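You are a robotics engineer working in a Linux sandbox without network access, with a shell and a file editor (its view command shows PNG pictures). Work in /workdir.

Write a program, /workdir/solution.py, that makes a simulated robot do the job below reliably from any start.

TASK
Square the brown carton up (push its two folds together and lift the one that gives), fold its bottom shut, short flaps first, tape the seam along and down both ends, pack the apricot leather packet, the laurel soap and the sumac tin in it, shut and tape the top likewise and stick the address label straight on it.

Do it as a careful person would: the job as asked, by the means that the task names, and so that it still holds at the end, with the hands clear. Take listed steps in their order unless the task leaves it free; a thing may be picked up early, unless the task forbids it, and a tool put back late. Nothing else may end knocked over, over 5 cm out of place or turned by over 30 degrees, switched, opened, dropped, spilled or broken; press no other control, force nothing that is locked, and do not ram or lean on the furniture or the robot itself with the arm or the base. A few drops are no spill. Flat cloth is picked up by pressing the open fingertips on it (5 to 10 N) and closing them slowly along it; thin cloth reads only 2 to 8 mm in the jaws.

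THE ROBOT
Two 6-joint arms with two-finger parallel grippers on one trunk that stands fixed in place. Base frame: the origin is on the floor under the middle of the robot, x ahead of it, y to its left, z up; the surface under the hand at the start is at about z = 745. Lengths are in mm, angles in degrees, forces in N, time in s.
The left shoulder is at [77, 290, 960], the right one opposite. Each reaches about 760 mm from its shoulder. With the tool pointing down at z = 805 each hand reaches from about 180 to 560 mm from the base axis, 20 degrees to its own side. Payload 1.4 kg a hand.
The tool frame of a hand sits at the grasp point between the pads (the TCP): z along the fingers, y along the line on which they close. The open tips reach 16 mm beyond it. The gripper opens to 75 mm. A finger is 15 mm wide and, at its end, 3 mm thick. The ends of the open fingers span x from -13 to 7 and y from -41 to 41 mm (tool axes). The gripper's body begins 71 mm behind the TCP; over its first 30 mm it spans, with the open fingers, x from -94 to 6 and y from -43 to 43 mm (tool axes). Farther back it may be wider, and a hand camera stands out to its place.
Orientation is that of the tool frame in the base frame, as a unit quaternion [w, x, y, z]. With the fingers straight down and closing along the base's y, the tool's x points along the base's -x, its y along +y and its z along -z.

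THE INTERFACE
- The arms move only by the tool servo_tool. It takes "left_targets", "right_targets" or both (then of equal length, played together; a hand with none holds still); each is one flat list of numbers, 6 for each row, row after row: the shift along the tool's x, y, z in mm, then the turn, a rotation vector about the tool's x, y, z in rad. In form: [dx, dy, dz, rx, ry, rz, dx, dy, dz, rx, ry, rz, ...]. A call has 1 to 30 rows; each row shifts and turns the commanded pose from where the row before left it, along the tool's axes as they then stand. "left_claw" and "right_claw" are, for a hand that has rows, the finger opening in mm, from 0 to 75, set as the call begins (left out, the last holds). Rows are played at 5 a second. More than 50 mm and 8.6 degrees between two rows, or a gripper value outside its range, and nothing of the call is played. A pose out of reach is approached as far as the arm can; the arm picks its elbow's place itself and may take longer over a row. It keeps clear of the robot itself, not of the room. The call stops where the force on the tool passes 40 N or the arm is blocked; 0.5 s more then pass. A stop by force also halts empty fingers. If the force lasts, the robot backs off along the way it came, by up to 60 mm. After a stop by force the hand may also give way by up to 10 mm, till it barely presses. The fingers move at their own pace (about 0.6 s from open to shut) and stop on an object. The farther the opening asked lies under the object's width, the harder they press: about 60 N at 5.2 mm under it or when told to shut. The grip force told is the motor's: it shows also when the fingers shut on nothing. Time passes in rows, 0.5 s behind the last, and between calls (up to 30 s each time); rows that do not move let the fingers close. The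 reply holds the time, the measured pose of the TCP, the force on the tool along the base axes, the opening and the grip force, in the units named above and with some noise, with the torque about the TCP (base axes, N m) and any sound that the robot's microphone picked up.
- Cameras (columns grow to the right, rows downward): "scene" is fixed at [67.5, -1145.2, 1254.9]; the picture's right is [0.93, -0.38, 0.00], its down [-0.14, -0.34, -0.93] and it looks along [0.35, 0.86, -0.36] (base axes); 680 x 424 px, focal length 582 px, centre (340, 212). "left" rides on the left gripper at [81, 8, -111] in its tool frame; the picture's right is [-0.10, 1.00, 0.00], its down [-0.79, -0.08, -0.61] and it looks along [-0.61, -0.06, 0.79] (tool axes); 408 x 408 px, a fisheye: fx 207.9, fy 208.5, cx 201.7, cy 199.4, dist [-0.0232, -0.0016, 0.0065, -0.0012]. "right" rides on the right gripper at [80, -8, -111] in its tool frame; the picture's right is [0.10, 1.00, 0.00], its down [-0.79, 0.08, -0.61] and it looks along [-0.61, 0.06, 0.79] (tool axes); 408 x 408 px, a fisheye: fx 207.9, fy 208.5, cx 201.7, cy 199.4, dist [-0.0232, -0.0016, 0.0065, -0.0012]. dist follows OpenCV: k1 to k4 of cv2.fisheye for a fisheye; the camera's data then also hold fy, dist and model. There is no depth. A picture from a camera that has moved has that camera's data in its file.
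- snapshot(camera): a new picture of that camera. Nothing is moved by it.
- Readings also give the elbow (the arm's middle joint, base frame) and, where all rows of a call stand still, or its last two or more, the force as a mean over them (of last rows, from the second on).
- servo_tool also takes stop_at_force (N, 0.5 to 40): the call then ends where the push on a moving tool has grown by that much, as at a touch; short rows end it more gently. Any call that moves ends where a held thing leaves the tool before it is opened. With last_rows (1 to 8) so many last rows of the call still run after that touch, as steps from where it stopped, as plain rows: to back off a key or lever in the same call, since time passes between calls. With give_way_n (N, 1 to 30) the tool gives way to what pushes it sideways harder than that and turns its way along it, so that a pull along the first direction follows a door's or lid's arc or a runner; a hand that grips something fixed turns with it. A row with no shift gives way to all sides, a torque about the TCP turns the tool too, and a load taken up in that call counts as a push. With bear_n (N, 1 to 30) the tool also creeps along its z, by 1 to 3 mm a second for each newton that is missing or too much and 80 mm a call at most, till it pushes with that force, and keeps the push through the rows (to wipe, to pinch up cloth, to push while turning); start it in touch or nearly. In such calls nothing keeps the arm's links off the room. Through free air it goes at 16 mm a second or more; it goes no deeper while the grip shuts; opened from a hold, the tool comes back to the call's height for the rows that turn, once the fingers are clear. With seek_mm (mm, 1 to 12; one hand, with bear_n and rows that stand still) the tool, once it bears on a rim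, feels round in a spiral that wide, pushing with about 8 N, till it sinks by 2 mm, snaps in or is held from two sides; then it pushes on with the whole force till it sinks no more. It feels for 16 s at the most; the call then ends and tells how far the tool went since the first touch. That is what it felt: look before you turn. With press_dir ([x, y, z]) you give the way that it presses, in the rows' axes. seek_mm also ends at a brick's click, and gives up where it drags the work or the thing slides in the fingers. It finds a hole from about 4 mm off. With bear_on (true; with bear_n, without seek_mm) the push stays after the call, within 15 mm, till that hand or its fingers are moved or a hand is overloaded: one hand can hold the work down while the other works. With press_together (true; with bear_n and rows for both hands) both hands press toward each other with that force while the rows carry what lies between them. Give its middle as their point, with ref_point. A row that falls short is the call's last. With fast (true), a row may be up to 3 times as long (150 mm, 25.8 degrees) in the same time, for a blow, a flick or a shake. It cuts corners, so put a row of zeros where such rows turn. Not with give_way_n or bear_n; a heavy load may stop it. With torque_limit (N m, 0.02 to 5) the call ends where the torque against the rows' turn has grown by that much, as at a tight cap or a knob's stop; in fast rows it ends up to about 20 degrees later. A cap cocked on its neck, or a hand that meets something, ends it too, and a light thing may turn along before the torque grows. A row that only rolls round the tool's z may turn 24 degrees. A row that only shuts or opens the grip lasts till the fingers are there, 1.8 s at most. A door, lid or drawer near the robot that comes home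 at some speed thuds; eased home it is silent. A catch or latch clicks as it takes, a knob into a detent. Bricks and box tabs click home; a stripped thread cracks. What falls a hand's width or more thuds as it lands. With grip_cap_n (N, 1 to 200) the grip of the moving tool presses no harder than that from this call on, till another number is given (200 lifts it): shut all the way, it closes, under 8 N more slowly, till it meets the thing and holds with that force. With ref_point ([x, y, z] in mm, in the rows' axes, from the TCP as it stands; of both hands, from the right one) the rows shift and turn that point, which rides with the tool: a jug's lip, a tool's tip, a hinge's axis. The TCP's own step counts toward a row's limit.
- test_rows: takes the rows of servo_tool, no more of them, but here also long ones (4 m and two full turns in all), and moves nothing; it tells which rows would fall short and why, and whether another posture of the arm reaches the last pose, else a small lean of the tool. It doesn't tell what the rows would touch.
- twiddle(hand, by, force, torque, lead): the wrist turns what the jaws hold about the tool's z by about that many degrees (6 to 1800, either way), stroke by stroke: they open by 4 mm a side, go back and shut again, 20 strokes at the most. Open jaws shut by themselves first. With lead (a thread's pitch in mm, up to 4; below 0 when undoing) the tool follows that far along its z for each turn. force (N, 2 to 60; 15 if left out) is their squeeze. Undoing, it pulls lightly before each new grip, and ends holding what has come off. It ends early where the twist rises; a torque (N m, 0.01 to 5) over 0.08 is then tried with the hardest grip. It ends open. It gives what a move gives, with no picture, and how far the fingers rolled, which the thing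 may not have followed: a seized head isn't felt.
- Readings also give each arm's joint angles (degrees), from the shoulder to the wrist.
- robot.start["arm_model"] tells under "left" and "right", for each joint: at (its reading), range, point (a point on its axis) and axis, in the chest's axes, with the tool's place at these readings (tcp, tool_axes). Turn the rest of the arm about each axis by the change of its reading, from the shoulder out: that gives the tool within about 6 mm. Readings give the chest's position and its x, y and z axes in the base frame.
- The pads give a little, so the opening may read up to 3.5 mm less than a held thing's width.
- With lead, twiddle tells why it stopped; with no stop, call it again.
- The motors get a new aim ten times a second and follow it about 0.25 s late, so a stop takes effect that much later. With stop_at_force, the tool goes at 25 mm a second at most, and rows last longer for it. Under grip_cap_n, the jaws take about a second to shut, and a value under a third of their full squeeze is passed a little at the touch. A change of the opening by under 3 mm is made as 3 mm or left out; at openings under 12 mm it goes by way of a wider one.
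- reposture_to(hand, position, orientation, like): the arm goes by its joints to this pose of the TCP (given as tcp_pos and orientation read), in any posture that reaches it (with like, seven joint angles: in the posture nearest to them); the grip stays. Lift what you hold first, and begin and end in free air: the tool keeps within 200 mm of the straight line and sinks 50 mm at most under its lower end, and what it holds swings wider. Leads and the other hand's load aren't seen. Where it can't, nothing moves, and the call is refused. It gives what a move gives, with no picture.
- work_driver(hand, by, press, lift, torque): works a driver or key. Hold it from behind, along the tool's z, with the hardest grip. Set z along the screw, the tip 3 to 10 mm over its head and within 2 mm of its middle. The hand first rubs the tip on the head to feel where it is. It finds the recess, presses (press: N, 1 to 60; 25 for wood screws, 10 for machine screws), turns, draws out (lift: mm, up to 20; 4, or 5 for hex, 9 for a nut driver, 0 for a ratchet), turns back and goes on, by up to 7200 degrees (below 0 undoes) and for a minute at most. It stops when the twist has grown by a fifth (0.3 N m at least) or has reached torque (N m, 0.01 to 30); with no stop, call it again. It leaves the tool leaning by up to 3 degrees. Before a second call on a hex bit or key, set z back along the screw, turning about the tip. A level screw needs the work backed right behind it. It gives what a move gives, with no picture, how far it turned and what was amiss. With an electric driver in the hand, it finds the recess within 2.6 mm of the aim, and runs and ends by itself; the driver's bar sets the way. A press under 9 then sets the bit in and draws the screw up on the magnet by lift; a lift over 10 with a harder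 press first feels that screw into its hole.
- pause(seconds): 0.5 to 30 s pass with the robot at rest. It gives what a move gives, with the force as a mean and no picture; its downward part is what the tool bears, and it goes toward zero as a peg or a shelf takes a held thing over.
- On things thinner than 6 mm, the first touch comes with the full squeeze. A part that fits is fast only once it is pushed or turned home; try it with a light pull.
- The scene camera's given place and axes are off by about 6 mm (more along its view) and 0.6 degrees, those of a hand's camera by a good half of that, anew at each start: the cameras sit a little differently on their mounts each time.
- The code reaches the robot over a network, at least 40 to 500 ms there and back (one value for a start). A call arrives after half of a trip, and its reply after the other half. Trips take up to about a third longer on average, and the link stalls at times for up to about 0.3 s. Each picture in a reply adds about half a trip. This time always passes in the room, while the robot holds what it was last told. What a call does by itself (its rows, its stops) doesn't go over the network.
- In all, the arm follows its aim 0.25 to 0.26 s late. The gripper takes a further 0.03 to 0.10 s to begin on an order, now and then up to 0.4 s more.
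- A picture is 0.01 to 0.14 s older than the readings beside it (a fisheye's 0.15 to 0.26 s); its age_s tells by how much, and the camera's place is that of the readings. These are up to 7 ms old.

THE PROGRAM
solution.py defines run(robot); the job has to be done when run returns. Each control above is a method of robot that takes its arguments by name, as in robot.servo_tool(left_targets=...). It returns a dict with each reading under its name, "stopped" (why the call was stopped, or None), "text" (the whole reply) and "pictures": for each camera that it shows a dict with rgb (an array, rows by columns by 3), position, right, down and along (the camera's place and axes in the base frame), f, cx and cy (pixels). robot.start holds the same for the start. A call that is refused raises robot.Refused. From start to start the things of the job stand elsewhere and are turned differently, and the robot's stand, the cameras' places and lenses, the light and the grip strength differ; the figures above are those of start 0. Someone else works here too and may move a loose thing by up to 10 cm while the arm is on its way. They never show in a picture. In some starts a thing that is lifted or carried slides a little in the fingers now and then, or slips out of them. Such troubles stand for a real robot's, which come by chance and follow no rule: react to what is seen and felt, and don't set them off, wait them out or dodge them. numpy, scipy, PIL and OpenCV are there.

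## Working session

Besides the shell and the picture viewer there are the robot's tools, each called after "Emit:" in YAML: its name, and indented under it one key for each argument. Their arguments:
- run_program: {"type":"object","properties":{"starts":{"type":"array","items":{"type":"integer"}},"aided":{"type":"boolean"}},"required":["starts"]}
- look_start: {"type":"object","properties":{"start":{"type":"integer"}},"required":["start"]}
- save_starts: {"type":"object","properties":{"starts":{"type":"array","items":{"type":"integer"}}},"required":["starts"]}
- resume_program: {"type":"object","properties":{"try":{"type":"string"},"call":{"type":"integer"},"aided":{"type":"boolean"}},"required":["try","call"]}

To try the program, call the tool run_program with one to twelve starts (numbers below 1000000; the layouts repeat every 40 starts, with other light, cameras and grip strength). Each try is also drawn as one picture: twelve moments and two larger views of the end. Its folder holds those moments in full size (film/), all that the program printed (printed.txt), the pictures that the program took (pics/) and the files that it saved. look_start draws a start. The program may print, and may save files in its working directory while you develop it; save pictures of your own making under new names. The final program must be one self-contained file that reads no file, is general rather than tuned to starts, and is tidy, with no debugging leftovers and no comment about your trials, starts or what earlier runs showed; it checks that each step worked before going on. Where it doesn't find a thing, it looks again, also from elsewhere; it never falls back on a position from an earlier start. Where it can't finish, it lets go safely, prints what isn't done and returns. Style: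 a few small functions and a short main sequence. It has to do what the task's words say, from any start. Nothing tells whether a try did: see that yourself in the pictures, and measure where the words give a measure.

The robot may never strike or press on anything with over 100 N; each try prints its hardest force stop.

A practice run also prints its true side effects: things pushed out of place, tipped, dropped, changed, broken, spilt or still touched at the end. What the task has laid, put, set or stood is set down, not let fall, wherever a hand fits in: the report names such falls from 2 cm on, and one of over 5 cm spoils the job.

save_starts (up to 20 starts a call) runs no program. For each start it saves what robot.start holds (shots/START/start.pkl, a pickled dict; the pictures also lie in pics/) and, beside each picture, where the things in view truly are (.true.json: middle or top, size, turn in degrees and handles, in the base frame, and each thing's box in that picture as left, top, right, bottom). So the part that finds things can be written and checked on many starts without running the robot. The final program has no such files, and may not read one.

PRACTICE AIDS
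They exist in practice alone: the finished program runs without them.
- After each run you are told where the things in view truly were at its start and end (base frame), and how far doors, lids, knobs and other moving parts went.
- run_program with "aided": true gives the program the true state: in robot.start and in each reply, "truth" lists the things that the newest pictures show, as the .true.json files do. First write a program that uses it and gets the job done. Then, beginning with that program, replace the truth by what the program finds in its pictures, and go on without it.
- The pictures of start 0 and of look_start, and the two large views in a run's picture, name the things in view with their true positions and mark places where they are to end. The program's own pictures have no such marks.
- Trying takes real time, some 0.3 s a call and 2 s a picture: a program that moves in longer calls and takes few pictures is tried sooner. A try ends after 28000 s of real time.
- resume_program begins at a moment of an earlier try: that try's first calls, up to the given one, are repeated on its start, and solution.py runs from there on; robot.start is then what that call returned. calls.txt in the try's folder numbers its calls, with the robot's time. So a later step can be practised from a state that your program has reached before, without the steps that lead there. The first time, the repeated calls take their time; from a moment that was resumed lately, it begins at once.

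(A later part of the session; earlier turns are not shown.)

```bash
cd /workdir; cat src/j_pack.py src/k_label.py dev/all.py dev/e39.py dev/devkit.py dev/mk.sh dev/go.sh dev/dryall.sh
```

```text
# ---------------------------------------------------------------- packing

# For each item: its hand, the turns it can be gripped at, its place in the carton, and the hand's pitch and slant there.
PACKING = {"packet": ("left", (0, 180), (0, -37), 0, -18),
           "soap": ("right", (0, 180, 90, 270), (-4, 30), 0, 14),
           "tin": ("right", (0, 25, -25, 50, -50), (64, 30), 34, 14)}


def around(p, R):
    """The pose of a hand that has the point p between its pads."""
    return pose(p - R @ [-3, 0, 8], R)


def grip_for(bot, name):
    side, turns, _, pitch, _ = PACKING[name]
    T = bot.known[name] if name != "tin" else pose(bot.known[name][:3, 3])

    def ways():
        for slant, askew, tilt, about in itertools.product((0, 10, -10), (0, 18, -18), (pitch, 10, 20, 30), turns):
            grip = around(at(T, [0, 0, 17 + abs(slant) / 2]), T[:3, :3] @ rz(about + askew) @ rx(slant) @ hand(0, tilt))
            yield [grip, back(grip, 50), back(grip, 100)]

    return bot.choose(side, ways(), (name, "trays", "table"), enough=10)[0]


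def pick(bot, side, name):
    """Takes an item, after making sure from just above it that it still lies there."""
    see(bot, side, name)
    for _ in range(4):
        before = bot.known[name]
        bot.go(side, back(grip_for(bot, name), 100), 75, hold=2)
        T, score, quality = find([bot.look(side)], name, near=before[:2, 3], reach=(100, 100))
        print(name, T[:3, 3], heading(T[:3, 0]).round(), round(score, 2), round(quality, 2))
        if score > 0.7 and quality > 0.4 and gap(before, T)[0] < 16:
            note(bot, name, T)
            break
        if gap(before, see(bot, side, name))[0] < 12:
            bot.go(side, back(grip_for(bot, name), 100))
            break
    grip = grip_for(bot, name)
    bot.settle(side, back(grip, 45))
    bot.move(**{side: grip}, speed=60, hold=1)
    width = bot.grip(side, 0, 8, grip_cap_n=30)
    snap(bot, "gripped")
    del bot.room[name]
    bot.arm[side].carry(0.8, load=[(x, 0, 8, 27) for x in ((-32, 0, 32) if name == "packet" else (0,))])
    if width < 25:
        raise Dropped(f"the {name} is not between the fingers")
    bot.move(**{side: back(grip, 100)}, speed=80)


def way_in(bot, name):
    """Poses that lead an item from above the flaps down to its place."""
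    side, _, (x, y), pitch, slant = PACKING[name]
    B = bot.known["box"]

    def ways():
        for lean in range(0, 41, 8):
            tipping = rz(bot.arm[side].bearing(B[:3, 3])) @ [0, -1, 0]
            yield [around(at(B, [x * near, y * near, z]), turn(tipping, lean * part) @ B[:3, :3] @ rx(slant) @ hand(0, pitch))
                   for z, near, part in ((185, 0.6, 1), (120, 0.7, 0.6), (60, 0.8, 0.15), (5, 1, 0), (-25, 1, 0))]

    return bot.choose(side, ways(), ("carton", "table"), enough=15)


def put_in(bot, side, name):
    way = way_in(bot, name)
    bot.go(side, way[0])
    bot.move(**{side: way[1:]}, speed=70, hold=1)
    snap(bot, "in")
    bot.arm[side].carry()
    bot.move(**{side: shifted(way[-1], -12 * UP)}, speed=25, hold=2)
    if bot.arm[side].width < 25:
        raise Dropped(f"the {name} is no longer between the fingers")
    bot.grip(side, min(bot.arm[side].width + 11, 75), 5, grip_cap_n=200)
    bot.move(**{side: way[::-1]}, speed=80)
    snap(bot, "out", (side,))


def pack_item(bot, name):
    """Brings an item into the carton; if it slips out of the fingers, looks where it fell and takes it again."""
    side = PACKING[name][0]
    for _ in range(4):
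        bot.go(other(side), REST)
        try:
            pick(bot, side, name)
            return put_in(bot, side, name)
        except Dropped as trouble:
            print(trouble)
            bot.arm[side].carry()
            below = bot.arm[side].true()
            bot.move(**{side: back(below, 60), side + "_claw": 60}, grip_cap_n=200)
            if (np.abs(at(inv(bot.known["box"]), below[:3, 3])[:2]) < [100, 65]).all():
                return
            note(bot, name, pose(below[:3, 3]))
    raise Trouble(f"the {name} keeps slipping out of the fingers")


def pack(bot):
    for name in ITEMS:
        pack_item(bot, name)
    print(see_box(bot), bot.known["box"][:3, 3], heading(bot.known["box"][:3, 0]))


# ---------------------------------------------------------------- the label

SHEET = [lying(0, 0, 0, 62, 100, 0)]
# The pinches that let the left hand lay the label along the seam: the hand's angle to the label's length, and its roll.
PINCHES = [(-65, -90), (80, 90), (-80, -90), (-45, -90), (65, 90), (95, 90), (-40, 90), (-20, -90), (0, -90),
           (110, 90), (-95, -90), (122, 90), (-108, -90)]


def dipped(T, angle):
    """The pose of a level hand, one finger above the other, with its fingers pointing down by the angle."""
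    return tip(at(T, [-1, 0, 16]), turn(np.cross(UP, T[:3, 2]), angle) @ T[:3, :3])


def take_label(bot):
    """Pinches the corner of the label's free end and peels it off; returns the label's pose in the hand."""
    def ways():
        for dip, (about, roll) in itertools.product((15, 25, 35, 45), PINCHES):
            corner = [np.clip(about / 3, -14, 14), np.interp(abs(about), [20, 45], [-34, -38]), 0]
            grip = dipped(tip(at(L, corner), L[:3, :3] @ hand(90 + about, 90, roll)), dip)
            way_in = unit(L[:3, 1] * 1.5 + grip[:3, 2] * [1, 1, 0] * (abs(about) < 100))
            yield [shifted(grip, -32 * way_in), grip, shifted(grip, L[:3, :3] @ [0, -25, 65])]

    see(bot, "left", "label")
    L = bot.known["label"] @ pose([0, 0, 78])
    bot.grip("left", 30)
    bot.room["label"] = [block(L @ pose([0, 37, -36]), 120, 110, 75)]
    before, grip, after = bot.choose("left", ways(), enough=8)
    print("grip", (inv(L) @ grip)[:3, 2].round(2))
    bot.go("left", before)
    bot.settle("left", before)
    bot.move(left=grip, speed=30, hold=2)
    snap(bot, "in", ("left",))
    bot.grip("left", 0, 6)
    bot.move(left=after, speed=25)
    held = inv(tip(at(grip, [-1, 0, 16]), axes(grip[:3, 2] * [1, 1, 0], grip[:3, 0]))) @ L
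    bot.arm["left"].carry(load=[(*at(held, [x, y, 0]), 18) for x in (-17, 17) for y in (-35, 0, 35)])
    snap(bot, "peeled", ("left",))
    return held


def lay_label(bot, held):
    """Holds the label over the left flap, sees with the other camera how it lies, and lowers it square to the seam."""
    def hands(dip):
        B = bot.known["box"]
        T = max((B @ pose([0, 39, 60], rz(about)) @ inv(held) for about in (90, -90)),
                key=lambda T: T[:3, 2] @ B[:3, :2] @ [0.4, -1])
        rise = 80 * rz(heading(T[:3, 2])) @ [1 - np.cos(np.radians(dip)), 0, np.sin(np.radians(dip))]
        return [shifted(dipped(T, dip), by) for by in (rise + 30 * UP, rise, 12 * UP)]

    left = bot.arm["left"]
    load = left.load
    left.carry()
    way = bot.choose("left", map(hands, (16, 22, 30, 10)), enough=5, least=-5)
    dip = np.degrees(np.arcsin(-way[0][2, 2]))
    left.carry(load=load)
    bot.go("left", way[0])
    left.carry()
    bot.settle("left", way[0])
    views = [peek(bot, "right", at(bot.known["box"], [0, 20, 60]), 230, rolls) for rolls in ((50, 30), (-50, -30))]
    B, quality = locate(views, bot.known["box"], panels(np.eye(4), [90] * 4, [90] * 4, bot.known["corner"]))
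    note_box(bot, B, [90] * 4)
    seen, sure = locate(views, left.true() @ held, SHEET, (6, 6, 5, 6))
    print("dip", dip, quality, sure)
    held[:] = inv(left.true()) @ seen
    held[1, 3] = 0
    way = hands(dip)
    bot.settle("left", way[0])
    bot.move(left=way[1], speed=25, hold=1)
    snap(bot, "touch", ("right",))
    bot.move(left=shifted(way[2], -12 * UP), speed=15, hold=2)
    snap(bot, "down", ("right",))
    return at(inv(B), at(way[2], [-1, 0, 16]))


def on_label(bot, x, z, turns=(20, 20, -20)):
    B = bot.known["box"]
    return tip(at(B, [x, 39, z]), B[:3, :3] @ hand(*turns), x=4)


def hand_over(bot, x):
    """Presses the label down at its free end, and takes the left hand off the other."""
    left, right = bot.arm["left"], bot.arm["right"]
    bot.grip("right", 0)
    above, down = bot.choose("right", ([on_label(bot, x, z, (bearing, tilt, roll)) for z in (100, 60)]
                                       for tilt in (20, 32, 44) for bearing in (20, 55, 90) for roll in (0, -45, 45)),
                             ("carton",), enough=25)
    bot.go("right", above)
    right.carry(contact=(4, 0, 16))
    bot.move(right=down, speed=30)
    bot.move(right=down, right_push=-6 * UP, hold=2)
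    snap(bot, "press", ("scene", "right"))
    bot.grip("left", 10)
    snap(bot, "open", ("right",))
    bot.move(left=shifted(left.goal, -35 * unit(left.goal[:3, 2] * [1, 1, 0])), speed=20)
    snap(bot, "out", ("scene", "right"))
    bot.move(left=[shifted(left.goal, by) for by in ([0, 0, 30], [0, 90, 50])])
    bot.move(right=down, right_push=0 * UP, hold=1)
    bot.move(right=above, speed=40)
    bot.go("left", REST)


def smooth_label(bot, x):
    """Strokes the label flat from the end that is stuck."""
    way = np.sign(x)
    bot.go("right", on_label(bot, x, 95), 36)
    bot.move(right=on_label(bot, x, 60), speed=30)
    bot.move(right=on_label(bot, x, 59), right_push=-6 * UP, hold=1)
    for width, xs in ((36, (-48,)), (50, (48,)), (14, (-48, 48))):
        bot.move(right=[on_label(bot, x * way, 59) for x in xs], right_claw=width, speed=35)
    bot.move(right=on_label(bot, 48 * way, 62), right_push=0 * UP, hold=1)
    bot.move(right=on_label(bot, 48 * way, 110))
    bot.arm["right"].carry()
    snap(bot, "done", ("scene", "right"))


def stick_label(bot):
    free_end = -30 * np.sign(lay_label(bot, take_label(bot))[0])
    hand_over(bot, free_end)
    smooth_label(bot, free_end)
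def fold_top(bot): fold_short(bot); fold_long(bot)
def fold_bottom(bot): fold_short(bot); fold_long(bot)
def tape_bottom(bot): take_gun(bot); tape(bot); put_gun(bot)
def tape_top(bot): take_gun(bot); tape(bot); put_gun(bot)
ALL = [survey, lay_out, crack_open, push_folds, stand_up, fold_bottom, tape_bottom, turn_over, pack, fold_top, tape_top, stick_label, inspect]
def run(robot): stages(robot, *ALL)

# ---- development only
import pickle, os, time, traceback
np.set_printoptions(precision=1, suppress=True, linewidth=200)
class Spy:
    """counts calls, logs replies"""
    def __init__(s, robot): s.r = robot; s.start = robot.start; s.n = 0; s.log = []; s.last = {}; s.Refused = getattr(robot, 'Refused', Exception)
    def __getattr__(s, name):
        def call(**a):
            r = getattr(s.r, name)(**a); s.n += 1; s.last = r
            s.log.append((s.n, name, {k: v for k, v in r.items() if k != 'pictures'}))
            if r.get('stopped') or 'out of reach' in r['text']: print('  call', s.n, 'STOP', r['stopped'] or [l for l in r['text'].split('\n') if 'reach' in l])
            for l in r['text'].split('\n'):
                if 'sound' in l or 'heard' in l or 'microphone' in l: print('  call', s.n, l)
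            return r
        return call
VIEWS = []
_look = Robot.look
def _spy_look(self, name):
    v = _look(self, name); v.n = self.robot.n; v.name = name; v.truth = self.robot.last.get('truth'); v.hands = {s: a.true() for s, a in self.arm.items()}
    if v.arm: v.motors, v.sense, v.aim = v.arm.motors, v.arm.sense, v.arm.aim
    VIEWS.append(v); return v
Robot.look = _spy_look
_send = Robot.send
def _spy_send(self, steps, options):
    ok = _send(self, steps, options); self.robot.log[-1][2]['sent'] = {s: a.sent for s, a in self.arm.items()}
    return ok
Robot.send = _spy_send
def view_dict(v):
    d = dict(v.__dict__); d['arm'] = v.arm.side if v.arm else None; return d
def dump(g):
    pickle.dump(dict(views=[view_dict(v) for v in VIEWS], log=g.robot.log, arms={s: a.__dict__ for s, a in g.arm.items()}), open('log.pkl', 'wb'))
def checkpoint(g, name, **state):
    pickle.dump(dict(n=g.robot.n, arms={s: dict(a.__dict__) for s, a in g.arm.items()}, state=state, room=g.room, known=g.known), open(f'ck_{name}.pkl', 'wb'))
    print('checkpoint', name, 'at call', g.robot.n)
def fix_arm(a):
    a.twist = np.zeros((6, 4, 4)); a.twist[:, :3, :3] = np.cross(np.eye(3), a.axis[:, None]); a.twist[:, :3, 3] = np.cross(a.point, a.axis)
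    a.load = getattr(a, 'load', []); a.rise = getattr(a, 'rise', 0.); a.tint = getattr(a, 'tint', np.array([.24, .36, 4.58]))
def restore(robot, path):
    d = pickle.load(open(path, 'rb')); g = Robot.__new__(Robot); g.robot = Spy(robot); g.robot.n = d['n']; g.reply = robot.start; g.arm = {}; g.heard = ''
    g.room = Robot(robot).room if 'arm_model' in robot.start else Robot(type('S', (), dict(start=pickle.load(open('/workdir/shots/0/start.pkl', 'rb'))))).room
    g.room.update(d.get('room', {})); g.known = d.get('known', {})
    for s in SIDES:
        g.arm[s] = Arm.__new__(Arm); g.arm[s].push = np.zeros(3); g.arm[s].sense = np.zeros(6); g.arm[s].carry(); g.arm[s].__dict__.update(d['arms'][s])
        fix_arm(g.arm[s])
        if 'aim' not in d['arms'][s]: g.arm[s].aim = g.arm[s].aim_for(g.arm[s].row())
    return g, d['state']
def tell(g, tag=''):
    out = [tag]
    for s, a in g.arm.items():
        out.append(f"{s[0]} {a.true()[:3,3].round()} e{(a.true()[:3,3]-a.goal[:3,3]).round()} a{gap(a.true(),a.goal)[1]:.0f} F{a.force.round()} w{a.width:.0f}")
    print(g.robot.n, *out)
SHORT = {'back bottom flap': 'Bb', 'front bottom flap': 'Fb', 'left bottom flap': 'Lb', 'right bottom flap': 'Rb', 'back top flap': 'Bt', 'front top flap': 'Ft', 'left top flap': 'Lt', 'right top flap': 'Rt', 'left wall': 'L', 'right wall': 'R', 'back wall': 'B'}
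KNOWN = {}
def carton_truth(g, tag=''):
    out = []
    for t in g.robot.last.get('truth') or []:
        KNOWN[t['name']] = t
        n = t['name'].replace('brown carton', '').strip()
        if n in SHORT: out.append(f"{SHORT[n]}{t['now']:.0f}")
        elif n == '': out.append(f"C{np.array(t['centre']).astype(int)}y{t['yaw']:.0f}t{t.get('tilt')}")
    print('   ', tag, *sorted(out))
def snap(g, tag='', cams=('scene',)):
    for c in cams: v = g.look(c); v.tag = tag
    tell(g, tag); carton_truth(g)
def tip_at(g, s, x=-1.0, y=0.0): return at(g.arm[s].true(), [x, y, 16])

def aim(g, side, eye, target, up=(1, 0, 0), off=22):
    """tool pose whose camera is at eye and has the target 'off' degrees above the picture's centre"""
    z = unit(np.subtract(target, eye)); R = axes(z, -np.asarray(up, float)) @ ry(37.6 - off)
    return pose(np.asarray(eye, float) - R @ [81, 8 if side == 'left' else -8, -111], R)
def tell(g, tag=''):
    out = [tag]
    for s, a in g.arm.items():
        if s in QUIET: continue
        out.append(f"{s[0]} {at(a.true(), a.contact).round()} e{(at(a.true(), a.contact)-at(a.goal, a.contact)).round()} a{gap(a.true(),a.goal)[1]:.0f} P{a.felt()} w{a.width:.0f}")
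    print(g.robot.n, *out)
QUIET = set()
def carton_truth(g, tag='', seen={}):
    out = []
    for t in g.robot.last.get('truth') or []:
        KNOWN[t['name']] = t
        n = t['name'].replace('brown carton', '').strip()
        if n in SHORT: k, s = SHORT[n], f"{t['now']:.0f}"
        elif n == '' or 'tray' not in n and 'door' not in n and n != 'inside' and 'centre' in t: k, s = n[-5:] or 'C', f"{np.array(t['centre']).astype(int)}y{t.get('yaw',0):.0f}t{t.get('tilt')}"
        else: continue
        if seen.get(k) != s.replace('-0', '0'): out.append(k + s)
        seen[k] = s.replace('-0', '0')
    if out: print('   ', tag, *sorted(out))
_fit = fit
def fit(views, model, spread):
    x, q = _fit(views, model, spread); FITS.append(([v.n for v in views], model(x), model(0 * x)))
    if VERBOSE: print('      fit', [v.n for v in views][-4:], x, round(q, 2))
    return x, q
FITS = []; VERBOSE = True
_dump = dump
def dump(g):
    _dump(g); pickle.dump(FITS, open('fits.pkl', 'wb'))
def stages(robot, *steps, ck=None):
    global VERBOSE
    g = restore(robot, f'/workdir/runs/{ck}.pkl')[0] if ck else Robot(Spy(robot))
    try:
        for step in steps:
            VERBOSE = step is not survey
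            step(g); checkpoint(g, step.__name__); tell(g); carton_truth(g)
    except Trouble as e:
        print('TROUBLE', e, [f.name for f in traceback.extract_tb(e.__traceback__)][1:]); snap(g, 'trouble')
    finally: dump(g)
def best_view(g, side, p, normal, n=6000):
    """a posture whose camera sees the point p on a surface with this normal"""
    arm = g.arm[side]; lo, hi = arm.limits(); rng = np.random.default_rng(0); sgn = 1 if side == 'left' else -1
    def score(q):
        F = arm.chain(q)[0]; eye = F[:, :3, :3] @ [81, 8 * sgn, -111] + F[:, :3, 3]; d = p - eye; dist = np.linalg.norm(d, axis=1); d /= dist[:, None]
        loc = np.einsum('nij,ni->nj', F[:, :3, :3], d); off = np.degrees(np.arccos(loc @ unit([-.2, 0, .98])))
        return np.minimum(-(d @ normal), .8) / np.maximum(dist, 150) * 200 - np.maximum(off - 18, 0) * .02 - np.maximum(30 - g.clearance(side, q), 0) * .05
    q = rng.uniform(np.maximum(lo + 6, [-60, -50, 25, -80, 0, -115]), np.minimum(hi - 6, [80, 80, 160, 85, 180, 115]), (n, 6)); s = score(q)
    for sc in (10, 6, 3, 2):
        q = np.clip(np.repeat(q[np.argsort(-s)[:10]], 100, 0) + rng.normal(0, sc, (1000, 6)), np.maximum(lo + 6, [-90, -90, 25, -90, -90, -115]), hi - 6); s = score(q)
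    print('view score', s.max().round(2), q[s.argmax()].round()); return q[s.argmax()]
def inspect(g):
    """pictures of both end walls and the top"""
    B = g.known['box']; g.go('left', REST)
    for side, p, n in (('right', [-114, 0, 10], -B[:3, 0]), ('right', [114, 0, 10], B[:3, 0]), ('right', [0, 0, 59], UP)):
        try: g.go(side, best_view(g, side, at(B, p), n), hold=2); g.look(side).tag = 'inspect'
        except Trouble as e: print(e)
    print([t for t in g.robot.last.get('truth') or [] if 'address' in t['name']])
import builtins
_LOG = []
def print(*a, **k):
    if os.getcwd() == '/tmp': return builtins.print(*a, **k)
    if not _LOG: _LOG.append(open('dev.txt', 'w'))
    builtins.print(*a, **k, file=_LOG[0], flush=True)
    if a and str(a[0]).startswith('TROUBLE'): builtins.print(*a)
#!/bin/bash
# mk.sh exp.py : solution.py = src + devkit + experiment
cd /workdir; cat src/[a-y]_*.py dev/devkit.py dev/all.py "$@" > solution.py
#!/bin/bash
# go.sh exp.py start : build + dry run
cd /workdir; rm -f v/a.png; dev/mk.sh $1; python3 dev/dry.py ${2:-14} > /tmp/dry.txt 2>&1; grep -E "DRY|TROUBLE" /tmp/dry.txt | cut -c1-160 | head -${3:-14}; grep -A40 Traceback /tmp/dry.txt | grep -v '\^\^' | tail -9 | cut -c1-200; echo built
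#!/bin/bash
# dryall.sh exp.py starts... : dry runs, worst line per (function, kind)
cd /workdir; dev/mk.sh $1; shift
echo "$@" | tr ' ' '\n' | OMP_NUM_THREADS=1 OPENBLAS_NUM_THREADS=1 xargs -P2 -I{} sh -c 'python3 dev/dry.py {} > /tmp/dry_{}.txt 2>&1'
python3 - "$@" <<'P'
import sys,re
for st in sys.argv[1:]:
    t=open(f'/tmp/dry_{st}.txt').read(); W={}
    for m in re.finditer(r'DRY: (\w+) \d+ (room \w+ \w+|body \w+ \w+|table \w+ \w+|arms \S+|short \w+) (.*)',t):
        if re.match(r'room \w+ (packet|soap|tin|gun)',m[2]) and m[1] in ('pick','lift_gun','put_gun'): continue
        v=re.match(r'-?\d+',m[3]); k=m[1]+':'+m[2].replace('right','R').replace('left','L').replace('room ','').replace(' ','.')
        W[k]=min(W.get(k,99),int(v[0])) if v else ''
    tr=re.findall(r'TROUBLE.*',t)+(t.strip().split('\n')[-3:] if 'Traceback' in t else [])
    print(st,*[f'{k}{v}' for k,v in W.items()],*[x.replace("'","")[:170] for x in tr])
P
```

```bash
cd /workdir; cat dev/dry.py; cat dev/util.py; cat dev/s45.py; cat dev/s40.py; cat dev/s37.py
```

```text
"""Dry run: kinematic stand-in for the robot, to catch unreachable poses."""
import traceback,sys,pickle,json,numpy as np,os
from scipy.spatial.transform import Rotation as Rot
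ns={}; exec(compile(open('/workdir/solution.py').read(),'solution','exec'),ns)
ns['calibrate']=lambda a,v:9999
ST=int(sys.argv[1])%40
_aim=ns['Arm'].aim_for
def _dry_aim(s,row):
    w,s.weight=s.weight,0; a=_aim(s,np.r_[row[:6],0,0,0,row[9:]]); s.weight=w; return a
ns['Arm'].aim_for=_dry_aim
def _truth():
    T={}
    for c in ('scene','left','right'):
        for t in json.load(open(f'/workdir/shots/{ST}/pics/000_{c}.true.json'))['things']: T[t['name']]=t
    P=lambda t,o=(0,0,0):ns['pose']([*t.get('centre',t.get('top'))[:2],745],ns['rz'](t['yaw']))@ns['pose'](o)
    return dict(carton=P(T['brown carton inside'],[0,50,0]),gun=P(T['red tape gun'],[23,7,0]) if 'red tape gun' in T else P(T['laurel soap'])@ns['pose']([0,0,0],ns['rz'](86))@ns['pose']([87,-120,0]),label=P(T['address label']),soap=P(T['laurel soap']),tin=P(T['sumac tin']),packet=P(T['apricot leather packet']))
TR=_truth(); BOT=[]
_init=ns['Robot'].__init__
def init(s,r): _init(s,r); BOT.append(s)
ns['Robot'].__init__=init
ns['find']=lambda views,name,**k:(BOT[-1].known.get(name,TR[name]),1.2,.6)
ns['fit']=lambda views,model,spread:(np.zeros(len(spread)),.6)
ns['learn_tint']=lambda *a:None
STAND={0:(676,-86,0),1:(632,190,12),5:(688,-118,12),8:(648,-38,-6),9:(712,118,-6),11:(700,-14,12),14:(692,-62,-12),18:(672,-194,6),21:(684,118,0),33:(652,-54,6),35:(732,274,6),37:(704,162,-6)}.get(ST,(max(TR['carton'][0,3]+170,655),TR['carton'][1,3]-75,0))
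ns['spot']=lambda *a,**k:(1,ns['pose']([*STAND[:2],745],ns['rz'](STAND[2])))
_sr=ns['survey_room']
def sr(bot,views):
    _sr(bot,views[:1]); bot.room['wall']=[ns['block'](ns['pose']([400,max(470,TR['label'][1,3]+120,TR['packet'][1,3]+60)+145,1000]),1600,200,1200)]
ns['survey_room']=sr
ns['handle_rim']=lambda v:np.array([[[150,100]],[[250,100]],[[250,250]],[[150,250]]],np.int32).repeat(6,0)
ns['check_gun']=lambda bot:(0,None)
ns['Robot'].heard=property(lambda s:'rip snap',lambda s,v:None)
class Fake:
    def __init__(s,st):
        s.start=pickle.load(open(f'/workdir/shots/{st%40}/start.pkl','rb')); s.r=dict(s.start); s.w=dict(left=75,right=75); s.n=0
        s.K={h:ns['Arm'](s.start,h) for h in ('left','right')}
        s.T={h:s.K[h].told for h in s.K}; s.q={h:s.K[h].zero.copy() for h in s.K}
    def balls(s,h):
        F,p,d=s.K[h].chain(s.q[h]); w=s.w[h]/2
        L=[('cam',(81,8 if h=='left' else -8,-111),23),('stalk',(35,0,-118),10),('cyl',(-44,0,-130),30),('cyl',(-44,0,-100),32),('j5',(-44,0,-166),33)]
        L+=[('body',(x,y,-72),24) for x in (-18,-45,-73) for y in (-21,21)]+[('fing',(-1,k*w,10),6) for k in (-1,1)]+[('fing',(-15,k*(w+4),-22),16) for k in (-1,1)]+[('fing',(-30,k*(w+8),-48),20) for k in (-1,1)]
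        B=[(n,ns['at'](F,c),r) for n,c,r in L]+[('j5m',p[4]+d[4]*10,36),('j4',p[3],38)]
        B+=[('fore',c,34) for c in np.linspace(p[2],p[3],6)]+[('upper',c,42) for c in np.linspace(p[1],p[2],6)]
        return B
    def servo_tool(s,**a):
        r=dict(s.r,pictures={},text=''); s.n+=1; said=set()
        def say(key,*t):
            fn=[fr.name for fr in traceback.extract_stack() if fr.filename=='solution' and fr.name not in ('send','play','move','go','meet','grip','settle','call','_spy_send','<genexpr>','swing')][-1]
            if key not in said: said.add(key); print('DRY:',fn,s.n,key,*t)
        for h in s.K: s.w[h]=a.get(h+'_claw',s.w[h]); r[h+"_grip_width"]=s.K[h].width=max(s.w[h],3)
        if a.get('grip_cap_n')==30 and sys._getframe(1) and any(fr.name=='pick' for fr in traceback.extract_stack()):
            for h in s.K:
                if h+'_claw' in a: s.w[h]=r[h+"_grip_width"]=s.K[h].width=48
        rows={h:np.reshape(a[h+'_targets'],(-1,6)) for h in s.K if h+'_targets' in a}
        for i in range(len(next(iter(rows.values())))):
            for h in rows:
                row=rows[h][i]
                assert np.linalg.norm(row[:3])<50 and np.linalg.norm(row[3:])<np.radians(8.6),row
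                s.T[h]=s.T[h]@ns['pose'](row[:3],Rot.from_rotvec(row[3:]).as_matrix())
                s.q[h],e=s.K[h].ik(s.T[h],s.q[h])
                if e>6: say('short '+h,s.T[h][:3,3],s.q[h],round(e))
            B={h:s.balls(h) for h in s.K}
            for h in rows:
                for n,c,rad in B[h]:
                    if n not in ('upper','fore') and np.hypot(max(c[0]-165,0),max(c[2]-885,0))<rad: say('body '+h+' '+n,c.round(),s.T[h][:3,3].round())
                    if n!='fing' and c[2]-rad<735: say('table '+h+' '+n,c.round())
            for h in rows:
                cen,rr=s.K[h].balls(s.q[h])
                for name in BOT[-1].room:
                    if name in ('table','trunk','carton','packet','soap','tin','gun') and (name in ('table','trunk','carton') or s.w[h]>45) or name in getattr(BOT[-1],'skip',()): continue
                    d=(BOT[-1].spaces(cen,[n for n in BOT[-1].room if n!=name])-rr).min()
                    if d<(-8 if name=='trays' else 0): say('room '+h+' '+name,round(d),s.T[h][:3,3].round())
            g=min((np.linalg.norm(c-c2)-r1-r2,n,n2) for n,c,r1 in B['left'] for n2,c2,r2 in B['right'])
            if g[0]<12: say('arms '+g[1]+'-'+g[2],round(g[0]),s.T['left'][:3,3].round(),s.T['right'][:3,3].round())
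        for h in s.K:
            x,y,z,w=Rot.from_matrix(s.T[h][:3,:3]).as_quat()
            r[h+'_tcp_pos']=s.T[h][:3,3].copy(); r[h+'_orientation']=[w,x,y,z]; r[h+'_joint angles']=np.insert(s.q[h],2,0)
        s.r=r; return r
    def snapshot(s,camera): s.n+=1; return dict(pictures={camera:s.start['pictures'][camera]},text='',stopped=None,truth=[])
    Refused=KeyError
    def reposture_to(s,**a): s.n+=1; return s.r
    def pause(s,seconds): s.n+=1; return s.r
ns['KNOWN'].update({k:dict(centre=[478,-118,756],now=0) for k in ('brown carton back wall','brown carton left wall')})
for c in ('scene','left','right'):
    for t in json.load(open(f'/workdir/shots/{int(sys.argv[1])%40}/pics/000_{c}.true.json'))['things']: ns['KNOWN'][t['name']]=t
f=Fake(int(sys.argv[1]))
_r=ns['restore']
def restore(robot,path):
    g,st=_r(robot,path); BOT.append(g)
    for h,a in g.arm.items(): a.sent=a.order(a.row());f.T[h]=a.sent;f.q[h]=a.motors;f.w[h]=a.width;f.n=g.robot.n
    return g,st
ns['restore']=restore
_send=ns['Robot'].send
def send(bot,steps,options):
    n=len(next(iter(steps.values()))); worst=99
    if any(r[0][6:9].any() for p in steps.values() for r in p[-1:]):
        for i in range(n):
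            c={h:a.balls(_aim(a,steps[h][i][0] if h in steps else a.row())) for h,a in bot.arm.items()}
            worst=min(worst,(np.linalg.norm(c['left'][0][0][:,None]-c['right'][0][0],axis=-1)-c['left'][1][:,None]-c['right'][1]).min())
        if worst<25: print('DRY:',[fr.name for fr in traceback.extract_stack() if fr.filename=='solution' and fr.name not in ('send','play','move','go','meet','grip','settle','call','_spy_send','<genexpr>','swing','press','roll')][-1],f.n,'arms cmd',round(worst))
    return _send(bot,steps,options)
ns['Robot'].send=send
os.chdir('/tmp'); ns['run'](f)
import sys,json,glob,os
for _f in sorted(glob.glob('/workdir/src/[a-y]_*.py')): exec(compile(open(_f).read(),_f,'exec'))
import pickle
np.set_printoptions(precision=1, suppress=True, linewidth=200)
def start(st): return pickle.load(open(f'/workdir/shots/{st%40}/start.pkl','rb'))
def truth(st):
    T={}
    for c in ('scene','left','right'):
        for t in json.load(open(f'/workdir/shots/{st%40}/pics/000_{c}.true.json'))['things']: T[t['name']]=t
    return T
def line(im,v,A,B,f=1,col=(0,255,0)):
    uv=(v.pixels(np.linspace(A,B,20))+.5)*f-.5
    cv2.polylines(im,[np.round(np.clip(uv,-5000,5000)*16).astype(np.int32)],False,col,1,cv2.LINE_AA,4)
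def big(v,f): return cv2.resize(v.rgb[:,:,::-1],None,fx=f,fy=f,interpolation=cv2.INTER_CUBIC if f>=1 else cv2.INTER_AREA)
def grid(ims,n):
    h=max(i.shape[0] for i in ims); w=max(i.shape[1] for i in ims)
    ims=[cv2.copyMakeBorder(i,0,h-i.shape[0],0,w-i.shape[1],0) for i in ims]
    while len(ims)%n: ims.append(ims[0]*0)
    return np.vstack([np.hstack(ims[i:i+n]) for i in range(0,len(ims),n)])
def lastrun(k=-1): return sorted(glob.glob('/workdir/runs/*_start*'),key=lambda s:(int(s.split('/')[-1].split('_')[0]),os.path.getmtime(s)))[k]
def fix_arm(a):
    a.twist = np.zeros((6, 4, 4)); a.twist[:, :3, :3] = np.cross(np.eye(3), a.axis[:, None]); a.twist[:, :3, 3] = np.cross(a.point, a.axis)
    a.load = getattr(a, 'load', []); a.rise = getattr(a, 'rise', 0.); a.tint = getattr(a, 'tint', np.array([.24, .36, 4.58]))
def fakebot(st=14):
    return Robot(type('S',(),dict(start=start(st))))
def load(d=None):
    d=d or lastrun()
    if not d.startswith('/'): d=sorted(glob.glob('/workdir/runs/'+d+'*'))[0]
    L=pickle.load(open(d+'/log.pkl','rb'));arms={}
    for s in SIDES: arms[s]=Arm.__new__(Arm);arms[s].__dict__.update(L['arms'][s]);fix_arm(arms[s])
    V=[]
    for x in L['views']:
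        v=View.__new__(View);v.__dict__.update(x);v.arm=arms.get(x['arm']);v.balls=getattr(v,'balls',[]);v.covered=getattr(v,'covered',[]);V.append(v)
    return V,arms,L['log']
def label(im,t):
    im=np.ascontiguousarray(im);cv2.putText(im,str(t),(4,16),0,.55,(0,0,0),3);cv2.putText(im,str(t),(4,16),0,.55,(0,255,255),1);return im
def ortho(v,B,x0,x1,y0,y1,z,res=.5,step=20):
    X,Y=np.meshgrid(np.arange(x0,x1,res),np.arange(y1,y0,-res))
    im=cv2.remap(np.ascontiguousarray(v.rgb[:,:,::-1]),v.pixels(at(B,np.dstack([X,Y,X*0+z]))).astype(np.float32),None,cv2.INTER_CUBIC)
    for x in range(int(np.ceil(x0/step))*step,x1,step):
        for y in range(int(np.ceil(y0/step))*step,y1,step): cv2.circle(im,(int((x-x0)/res),int((y1-y)/res)),2 if x%100==0 and y%100==0 else 1,(255,255,0),-1)
        cv2.putText(im,str(x),(int((x-x0)/res)-10,10),0,.35,(255,255,255))
    for y in range(int(np.ceil(y0/step))*step,y1,step): cv2.putText(im,str(y),(0,int((y1-y)/res)+4),0,.35,(255,255,255))
    return im
def save(im,n='a'): cv2.imwrite(f'/workdir/v/{n}.png',im)
def sheet(d=None,n=4,crop=(100,60,560,424),f=.8,sel=None,name='a'):
    V,_,_=load(d);ims=[]
    for v in (V if sel is None else V[sel]):
        if v.arm is None: im=v.rgb[crop[1]:crop[3],crop[0]:crop[2],::-1]
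        else: im=v.rgb[:crop[3]-crop[1],:,::-1]
        ims.append(label(cv2.resize(im,None,fx=f,fy=f,interpolation=cv2.INTER_AREA if f<1 else cv2.INTER_CUBIC),f"{v.n} {getattr(v,'tag','')}"))
    save(grid(ims,n),name)
def mosaic(V,x0,x1,y0,y1,z,res=1.,step=50):
    X,Y=np.meshgrid(np.arange(x0,x1,res),np.arange(y1,y0,-res)); st=[]
    for v in V:
        if v.arm is None: continue
        uv=v.pixels(np.dstack([X,Y,X*0+z])).astype(np.float32)
        im=cv2.remap(v.rgb,uv,None,cv2.INTER_CUBIC).astype(np.float32); im[cv2.remap(v.clear(),uv,None,cv2.INTER_NEAREST)==0]=np.nan; st.append(im)
    import warnings; warnings.simplefilter('ignore')
    im=np.nan_to_num(np.nanmedian(np.array(st),0)).astype(np.uint8)[:,:,::-1].copy()
    for x in range(int(np.ceil(x0/step))*step,x1,step):
        for y in range(int(np.ceil(y0/step))*step,y1,step): cv2.circle(im,(int((x-x0)/res),int((y1-y)/res)),1,(255,255,0),-1)
        cv2.putText(im,str(x),(int((x-x0)/res)-10,10),0,.35,(255,255,255))
    for y in range(int(np.ceil(y0/step))*step,y1,step): cv2.putText(im,str(y),(0,int((y1-y)/res)+4),0,.35,(255,255,255))
    return im
STS=[0,1,5,8,9,11,14,18,21,33,35,37]
def alltruth(st,V=()):
    T=truth(st)
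    for v in V:
        for t in v.truth or []: T[t['name']]=t
    if 'label feeder' not in T:
        t=T['address label']; T['label feeder']=dict(t,centre=at(pose(t['centre'],rz(t['yaw'])),[0,33,-38]))
    if 'brown carton' not in T:
        t=T['brown carton inside']; T['brown carton']=dict(t,centre=at(pose(t['top'],rz(t['yaw'])),[0,50,-76]))
    return T

def resurvey(st,run='043'):
    """recalibrates a stored survey with the present model"""
    V,arms,_=load(f'{run}_start{st}'); H=[v for v in V if v.arm][:24]
    for v in H: a=v.arm; v.q=v.motors+a.sag(v.motors)-a.FLEX*(v.aim-v.motors-v.sense*a.DRAG)/a.GIVE-a.LAG*v.sense; v.place()
    n=calibrate(list(arms.values()),H); return H,arms,alltruth(st,V),n
def overlay(v,parts,f=2,col=(0,255,0),im=None):
    im=big(v,f) if im is None else im; P,t=outline(parts); ok=visible(v,P,parts)
    for p in (v.pixels(P[ok])+.5)*f-.5: cv2.circle(im,tuple(np.round(p*16).astype(int).tolist()),14,col,-1,cv2.LINE_AA,4)
    return im

def showfits(run=None,sel=None,f=1.,n=4,maxv=4):
    d=lastrun() if run is None else sorted(glob.glob('/workdir/runs/'+run+'*'))[0]
    V={v.n:v for v in load(d)[0]}; F=pickle.load(open(d+'/fits.pkl','rb')); ims=[]
    for i in (range(len(F)) if sel is None else sel):
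        for k in F[i][0][:maxv]: ims.append(label(overlay(V[k],F[i][1],f)[:int(330*f)],f'{i}:{k}'))
    save(grid(ims,n))
def truebot(st):
    """a robot whose room comes from the truth of a start"""
    g=fakebot(st); T={}
    for d in sorted(glob.glob(f'/workdir/shots/{st%40}/pics/*.true.json')):
        for t in json.load(open(d))['things']: T[t['name']]=t
    P=lambda t,o=(0,0,0):pose([*t.get('centre',t.get('top'))[:2],745],rz(t['yaw']))@pose(o)
    K=dict(carton=P(T['brown carton inside'],[0,50,0]),gun=P(T['red tape gun'],[23,7,0]) if 'red tape gun' in T else P(T['laurel soap'])@pose([0,0,0],rz(86))@pose([87,-120,0]),label=P(T['address label']),soap=P(T['laurel soap']),tin=P(T['sumac tin']),packet=P(T['apricot leather packet']))
    for n,X in K.items(): note(g,n,shifted(X,[-12,0,0]))
    k=g.known
    g.room["trays"]=[block(k["gun"]@pose([-21,37,6]),340,250,12),block(k["label"]@pose([0,-42,6]),180,300,12)]
    g.room['stand']=[block(pose([max(K['carton'][0,3]+190,660)-12,K['carton'][1,3]-75,745])@pose([0,0,0],ry(12))@pose([70,0,150]),160,440,330)]
    g.room['wall']=[block(pose([400,max(470,K['label'][1,3]+120,K['packet'][1,3]+60)+145,1000]),1600,200,1200)]
    for a in g.arm.values(): a.q=np.array(REST,float); a.goal=a.fk(a.q)
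    return g
from s37 import *
g=truebot(14)
for n in ('packet','soap','tin','gun','label','carton','stand'): g.room.pop(n)
L,Rr=g.arm['left'],g.arm['right']
def ev(x,B,name,upper,hold,cam,show=False):
    turns=np.reshape(x[:9],(3,3)); skew,along,off=x[9:12]; k=WALLS.index(name); to=166-8*k; out=[]
    along=np.clip(along,-(95 if hold=='left' else 58),95 if hold=='left' else 58); off=np.clip(off,-25,25)
    L.width=3; Rr.width=0; Rr.carry(contact=(-1,0,14))
    H=pinch(flap(B,hold,upper[WALLS.index(hold)]),skew,41,along,cam); ql,m=L.reach(H); lo,hi=L.limits(); out.append((3*np.minimum(ql-lo,hi-ql).min()-3*m+10,'Lj'))
    q2,m=L.ik(back(H,60),ql); out.append((3*np.minimum(q2-lo,hi-q2).min()-3*m+15,'Lj2'))
    P=panels(B,upper,[0]*4); g.room['carton']=[p for i,p in enumerate(P[:8]) if i not in (4+k,4+WALLS.index(hold))]
    c,r=L.balls(ql); out.append(((g.spaces(c)-r).min()+20,'Lroom'))
    g.room['carton']=[p for i,p in enumerate(P[:8]) if i not in (4+k,k)]; q=None; lo,hi=Rr.limits()
    for ang in (-10,15,35,55,75,100,130,to):
        R=B[:3,:3]@hand(*(np.interp(ang,[0,to/2,to],v) for v in turns.T)); F=flap(B,name,ang); T=touching(F,R,56,off)
        push=F[:3,:3]@[0,-np.interp(ang,[0,22,90,155],[0,7.5,7.5,5]),0]
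        q,m=Rr.reach(T) if q is None else Rr.ik(T,q); qc=Rr.aim_for(np.r_[q,push,np.zeros(6)])
        mg=np.minimum(np.minimum(q,qc)-lo,hi-np.maximum(q,qc)); out.append((3*mg.min()-3*m+10,f'{ang}j{mg.argmin()+1}'))
        c,r=Rr.balls(q); d=(g.spaces(c,('trunk',))-r)[0]; out.append((d.min()+22,f'{ang}room{d.argmin()}'))
        c,r=Rr.balls(qc); out.append(((g.spaces(c,[n for n in g.room if n!='trunk'])-r).min()+15,f'{ang}trunk'))
        L.contact=at(inv(H),at(T,Rr.contact)); cl,rl=L.balls(L.aim_for(np.r_[ql,-push*[.8,.8,0],np.zeros(6)]))
        d=np.linalg.norm(cl[0][:,None]-c[0],axis=-1)-rl[:,None]-r; out.append((d.min(),f'{ang}cmd{tuple(map(int,np.unravel_index(d.argmin(),d.shape)))}'))
    if show: print(sorted([(round(v),n) for v,n in out])[:7])
    v=np.array([o[0] for o in out]); return -4*np.log(np.exp(-np.clip(v,-200,80)/4).sum())
TALL=pose([390,-72,TABLE+130.5],rz(12.5))
far=[4,50,0,13,19,0,0,30,0,44,18,9]
CASES={'farb':(far,TALL,'far',(0,0,-29,0),'near',1),'fart':(far,PLACE,'far',(0,0,0,0),'near',1),
 'nearb':([0,10,0]*3+[20,0,9],TALL,'near',(98,0,-29,0),'left',-1),'neart':([45,14,-45]*3+[28,88,9],PLACE,'near',(98,0,0,0),'left',-1)}
if __name__=='__main__':
  for key in sys.argv[1:]:
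    x0,*rest=CASES[key]; x0=np.array(x0,float); print(key); ev(x0,*rest,True)
    f=lambda x:ev(x,*rest)-0.02*np.abs(x-x0).sum()
    x=x0; best=f(x); rng=np.random.default_rng(0)
    for sc in np.geomspace(1,.12,900):
        y=x+sc*rng.normal(0,[20,12,20]*3+[10,25,8])*(rng.random(12)<.35); v=f(y)
        if v>best: best,x=v,y
    print(x.round(),round(best)); ev(x,*rest,True)
from s37 import *
def track(run,ck,calls,side,contact,name):
    g=state(f'{run}/{ck}'); L=pickle.load(open(f'/workdir/runs/{run}/log.pkl','rb'))['log']; B=g.known['box']; F=flap(B,name,0,g.known['corner'])@pose([0,-BOARD,0])
    for n,kind,r in L:
        if n in calls and kind=='servo_tool':
            P={}
            for s,a in g.arm.items():
                a.read(r); off=a.offset.copy(); a.offset=0*off; a.aim=a.ik(r['sent'][s],a.motors)[0]; a.offset=off; a.sense=np.zeros(6); P[s]=a.true()
            a=g.arm[side]; a.contact=contact
            p=at(inv(F)@P[side],contact); h=at(inv(F)@P[other(side)],[-1,0,16])
            print(n,'tip',p.round(),'ang',round(np.degrees(np.arctan2(-p[1],p[2]))),'r',round(np.hypot(p[1],p[2])),'felt',a.felt()@F[:3,:3],'holder',h.round())
if __name__=='__main__':
    track('079_start14','ck_pack',range(471,484),'right',(-1,0,14),'far'); print()
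    track('079_start2','ck_pack',range(445,458),'right',(-1,0,14),'far'); print()
    track('079_start12','ck_stand_up',range(196,208),'left',(-1,14,14),'left'); print()
    track('079_start0','ck_stand_up',range(210,221),'left',(-1,14,14),'left')
from util import *
def state(ck):
    d=pickle.load(open(f'/workdir/runs/{ck}.pkl','rb')); g=fakebot(0); g.room=d['room']; g.known=d['known']
    for s in SIDES: g.arm[s].__dict__.update(d['arms'][s])
    return g
if __name__=='__main__':
  for st in (0,6,27,19):
    g=state(f'078_start{st}/ck_lay_out'); C=g.known['carton']; a=g.arm['right']; a.width=28
    for z in (45,12,-2):
        q=g.posture('right',at_edge(C,-143,z)); c,r=a.balls(q); d=g.spaces(c,[n for n in g.room if n!='trunk'])[0]-r; k=d.argmin()
        print(st,z,q.round(),k,len(r),c[0,k].round(),r[k],d[k].round())
```

```bash
cd /workdir; for s in 12 13 2; do echo == $s; grep -n "checkpoint pack" -A22 runs/082_start$s/dev.txt | cut -c1-420; done; echo == 3;  grep -n "checkpoint stand_up" -A22 runs/082_start3/dev.txt | cut -c1-420
```

```text
== 12
180:checkpoint pack at call 429
181-429  l [379. 369. 998.] e[-1.  2. -1.] a0 P[-0.2 -0.2  0.9] w61 r [ 337. -119. 1035.] e[-2. -2. -0.] a0 P[ 0.2  0.3 -0.2] w64
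182-13:-4/-6 28:-15/-8 43:-2/-4 58:-2/1 73:-6/2 88:-6/1 103:-6/-0 118:-2/1 133:-1/2 148:1/3 163:4/4 166:3/3 166:0/2 454 free l [508. -61. 808.] e[-3. -3.  0.] a1 P[ 0.9 -0.1 -0.6] w3 r [475. -70. 905.] e[ 1.  0. -1.] a0 P[ 0.2  0.2 -0.7] w0
183-      soap[443 -43 765]y-73t0 Bt0 C[ 464 -149  802]y-167t90 Ft0 Lt95 Rt2 acket[ 452 -111  762]y-166t0 c tin[495 -31 765]y-46t0
184-12:13/-8 18:18/-11 18:14/-10 21:20/-13 21:16/-12 23:20/-13 23:19/-13 23:20/-13 23:18/-13 23:19/-13 23:18/-13 24:20/-14 24:17/-12 24:20/-14 24:18/-13 24:20/-14 24:18/-13 24:20/-14 24:18/-13 24:20/-14 24:18/-13 24:19/-14 24:18/-13 25:20/-14 25:17/-13 25:21/-14 TROUBLE the near flap does not fold ['fold_top', 'fold_short', 'bend']
185-492 trouble l [379. -61. 902.] e[ 27.  11. -11.] a5 P[-9.5 -6.6 -2.1] w3 r [346. -82. 909.] e[ -7. -10.  -4.] a3 P[ 9.1  8.2 -5.3] w0
186-      soap[473 -16 765]y-66t0 Bt3 C[ 504 -119  802]y-160t90 acket[489 -82 762]y-159t0 c tin[522   2 765]y-40t0
== 13
181:checkpoint pack at call 445
182-445  l [ 379.  369. 1001.] e[-1.  1. -0.] a0 P[-0.4 -0.3  1.1] w61 r [ 336. -122. 1033.] e[-3. -0.  0.] a0 P[ 0.1 -0.2  0.5] w64
183-11:-5/-4 26:-18/-8 41:-3/-4 56:-4/1 71:-7/2 86:-6/-1 101:-5/-2 116:-2/-1 131:1/-2 146:1/-1 161:0/-1 166:2/3 166:1/3 471 free l [515. -60. 805.] e[-1. -1.  0.] a0 P[ 0.5 -0.1 -0.4] w2 r [480. -71. 903.] e[-0.  0. -0.] a0 P[ 0.2  0.1 -0.4] w0
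184-      soap[423 -41 765]y-164t0 C[ 450 -149  802]y-167t90 Ft0 Lt97 Rt1 acket[ 436 -111  762]y14t0 c tin[479 -30 765]y-49t0
185-12:3/-6 27:9/-18 35:12/-22 42:9/-18 51:10/-18 58:10/-19 66:12/-19 72:14/-20   call 492 STOP ['left hand out of reach, approached as far as the arm can: row 1 (row 1: the arm would meet the other arm; short by 9.0 mm and 2.0 degrees)', 'right hand out of reach, approached as far as the arm can: row 1 (row 1: the arm would meet the other arm; short by 7.0 mm and 1.0 degrees)']
186-76:13/-21 81:14/-21   call 494 STOP ['left hand out of reach, approached as far as the arm can: row 1 (row 1: the arm would meet the other arm; short by 15.0 mm and 4.0 degrees)', 'right hand out of reach, approached as far as the arm can: row 1 (row 1: the arm would meet the other arm; short by 9.0 mm and 2.0 degrees)']
187-85:13/-21 90:17/-21 91:16/-23 93:14/-20 96:16/-23 98:15/-20 101:16/-21 103:16/-20 105:15/-21 108:17/-20 109:17/-21 110:-8/-9 125:-19/-1 140:-16/4 155:-9/7 158:-4/5 TROUBLE the near flap does not fold ['fold_top', 'fold_short', 'bend']
188-510 trouble l [368. -80. 806.] e[10.  0. -3.] a1 P[ 0.2 -0.3 -2.2] w2 r [356. -84. 803.] e[-1. -4. -6.] a1 P[-2.1 -0.7  1.1] w0
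189-      soap[433 -38 765]y-163t0 B92 Bt2 C[ 461 -145  802]y-165t90 L88 R88 Rt162 acket[ 447 -108  762]y15t0 c tin[488 -25 765]y-48t0
== 2
183:checkpoint pack at call 442
184-442  l [ 381.  369. 1002.] e[ 1.  1. -0.] a0 P[ 0.2 -0.2 -0.4] w61 r [ 339. -122. 1032.] e[ 1. -1.  1.] a0 P[ 0.6  0.9 -1.5] w63
185-10:-4/-3 25:-17/-8 40:-0/-5 55:3/-3 70:-10/2 85:-7/1 100:-6/-1 115:-4/-2 130:-1/-1 145:-1/-1 160:-0/-1 166:3/5 166:1/5 467 free l [514. -56. 802.] e[-1. -1. -2.] a0 P[-0.1  0.1  0.3] w2 r [480. -68. 903.] e[2. 0. 0.] a0 P[ 0.5  0.4 -1.9] w0
186-      soap[417 -28 766]y-167t4 C[ 445 -136  802]y-165t90 Ft0 Lt97 Rt2 acket[430 -99 762]y-164t0 c tin[472 -16 765]y-47t0
187-13:3/-9 28:7/-17 39:3/-16 53:-3/-12 68:-6/1 83:-4/1 98:7/2 109:-3/5 124:-6/-0 139:-4/3 154:-6/4 158:-3/4 158:-4/4 497 free l [350. -77. 805.] e[ 1.  1. -4.] a0 P[-0.3 -0.2 -0.6] w2 r [377. -74. 907.] e[ 0. -0.  0.] a0 P[ 0.2  0.4 -0.9] w0
188-      soap[420 -25 766]y-166t4 C[ 449 -132  802]y-164t90 Rt97 acket[433 -95 762]y-163t0 c tin[474 -12 765]y-46t0
189-14:3/-8 29:0/-6 44:0/-6 59:-3/-6 74:-4/-6 89:-3/-7 90:-3/-7 90:-3/-7 513 free l [440. -84. 863.] e[ 1.  2. -4.] a0 P[-0.1 -0.3 -0.4] w2 r [430. -96. 953.] e[-0.  0. -0.] a0 P[-0.1 -0.1  0. ] w50
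190-      soap[419 -23 766]y-166t4 C[ 449 -131  802]y-164t90 Ft53 acket[433 -94 762]y-164t0 c tin[474 -11 765]y-47t0
191-10:-1/-6 25:3/-6 40:1/-5 55:-1/-5 70:-2/-6 85:-5/-7 90:-2/-7 90:-1/-7 532 free l [408. -37. 953.] e[-0.  1. -0.] a0 P[-0.1  0.1  0.1] w50 r [ 451. -143.  854.] e[-1.  2.  3.] a1 P[-0.1 -0.5 -0.1] w70
192-      soap[419 -24 766]y-166t4 Bt53 Ft51
193-      fit [536, 539, 541, 543] [ 0.9  3.1  0.3 -1.2  0.2  2.2  3.7  1.2 -2.8] 0.51
194-0.5084071519334457 [101.8  98.5  55.2  51.2] 91.96200030263958
195-checkpoint fold_top at call 543
196-543  l [ 359.   12. 1037.] e[-0.  1.  5.] a1 P[ 1.  -0.7 -1.6] w50 r [ 339. -120. 1031.] e[-0. -1. -1.] a0 P[ 0.7  0.9 -1.4] w70
197-     aflet[ 726 -112  878]y-83t0
198-      fit [545, 547] [-4.5  4.1  4.   5.1] 0.58
199-gun [ 402.4 -509.3  750.1] 4.0 1.3 0.58
200-slid [-0.8  1.3]
201-slid [-0.8  1.4]
202-      fit [567] [-1.3 -4.  -0.6  1.9] 0.57
203-568 [138   4  73] [133.9  -0.8   3.1] [0.3 0.1 0.2]
204-569 [138   4  73] [138.   -0.8   3.6] [-0.2 -0.2  0.7]
205-  call 570 heard: rip
== 3
45:checkpoint stand_up at call 158
46-158  l [ 325.   15. 1108.] e[-1.  2.  3.] a0 P[ 0.5 -0.4 -0.8] w40 r [ 305. -124. 1102.] e[ 1.  1. -2.] a1 P[ 0.  -0.3  0.3] w0
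47-     B91 Bb-23 C[ 413 -141  876]y13t90 L89 R89
48-11:-1/-7 26:-15/-11 41:-1/-14 56:2/-3 71:-12/5 86:-8/3 101:-6/2 116:-2/2 131:-0/1 146:0/-0 161:1/0 166:1/2 166:-1/1 182 free l [462. -67. 874.] e[-4. -2. -4.] a1 P[-0.2  0.5  0.5] w2 r [429. -75. 975.] e[-0. -1. -2.] a0 P[-0.1 -0.   0.7] w0
49-     C[ 406 -143  877]y13t90 Lb4 Rb98
50-14:6/-8   call 194 STOP ['right hand out of reach, approached as far as the arm can: row 2 (row 2: the arm would meet the other arm; short by 8.0 mm and 1.0 degrees)']
51-26:0/-10   call 195 STOP ['right hand out of reach, approached as far as the arm can: row 1 (row 1: the arm would meet the other arm; short by 8.0 mm and 0.0 degrees)']
52-41:-4/-7   call 196 STOP ['right hand out of reach, approached as far as the arm can: row 1 (row 1: the arm would meet the other arm; short by 7.0 mm and 0.0 degrees)']
53-56:-5/-6   call 197 STOP ['right hand out of reach, approached as far as the arm can: row 1 (row 1: the arm would meet the other arm; short by 7.0 mm and 0.0 degrees)']
54-71:-7/-4   call 198 STOP ['right hand out of reach, approached as far as the arm can: row 1 (row 1: the arm would meet the other arm; short by 9.0 mm and 1.0 degrees)']
55-86:-7/-2 101:-2/-59 116:-8/-57 131:-8/-56 146:-10/-56 158:-13/-54 158:-13/-55 208 free l [345. -67. 881.] e[27.  6. -2.] a5 P[-1.6 -2.1 -3.1] w3 r [326. -71. 984.] e[-21.  -5.   3.] a5 P[ 3.4  0.3 -1.5] w0
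56-     B88 Bt0 C[ 450 -123  878]y18t90 Ft0 L92 Lb39 R92
57-12:4/-4 26:13/-7 32:15/-8 34:16/-11 37:18/-11 37:17/-10 38:19/-7 38:19/-6 38:20/-4 38:20/-3 38:20/-1 38:20/-0 38:21/1 38:20/0 38:21/2 38:20/1 38:21/2 38:20/1 38:21/2 38:20/1 38:21/1 38:20/-0 38:20/1 38:19/1 38:20/1 38:20/1 TROUBLE the right flap does not fold ['fold_bottom', 'fold_long', 'bend']
58-239 trouble l [402. -74. 967.] e[  2.  26. -14.] a6 P[ -0.1 -13.9  -1.6] w3 r [ 403. -102.  994.] e[ 3. -3. 12.] a2 P[ 2.6 13.2 -5.9] w51
59-     Bb-11 Bt8 C[ 422 -111  890]y15t96 Fb4 Ft-1 Lb22
```

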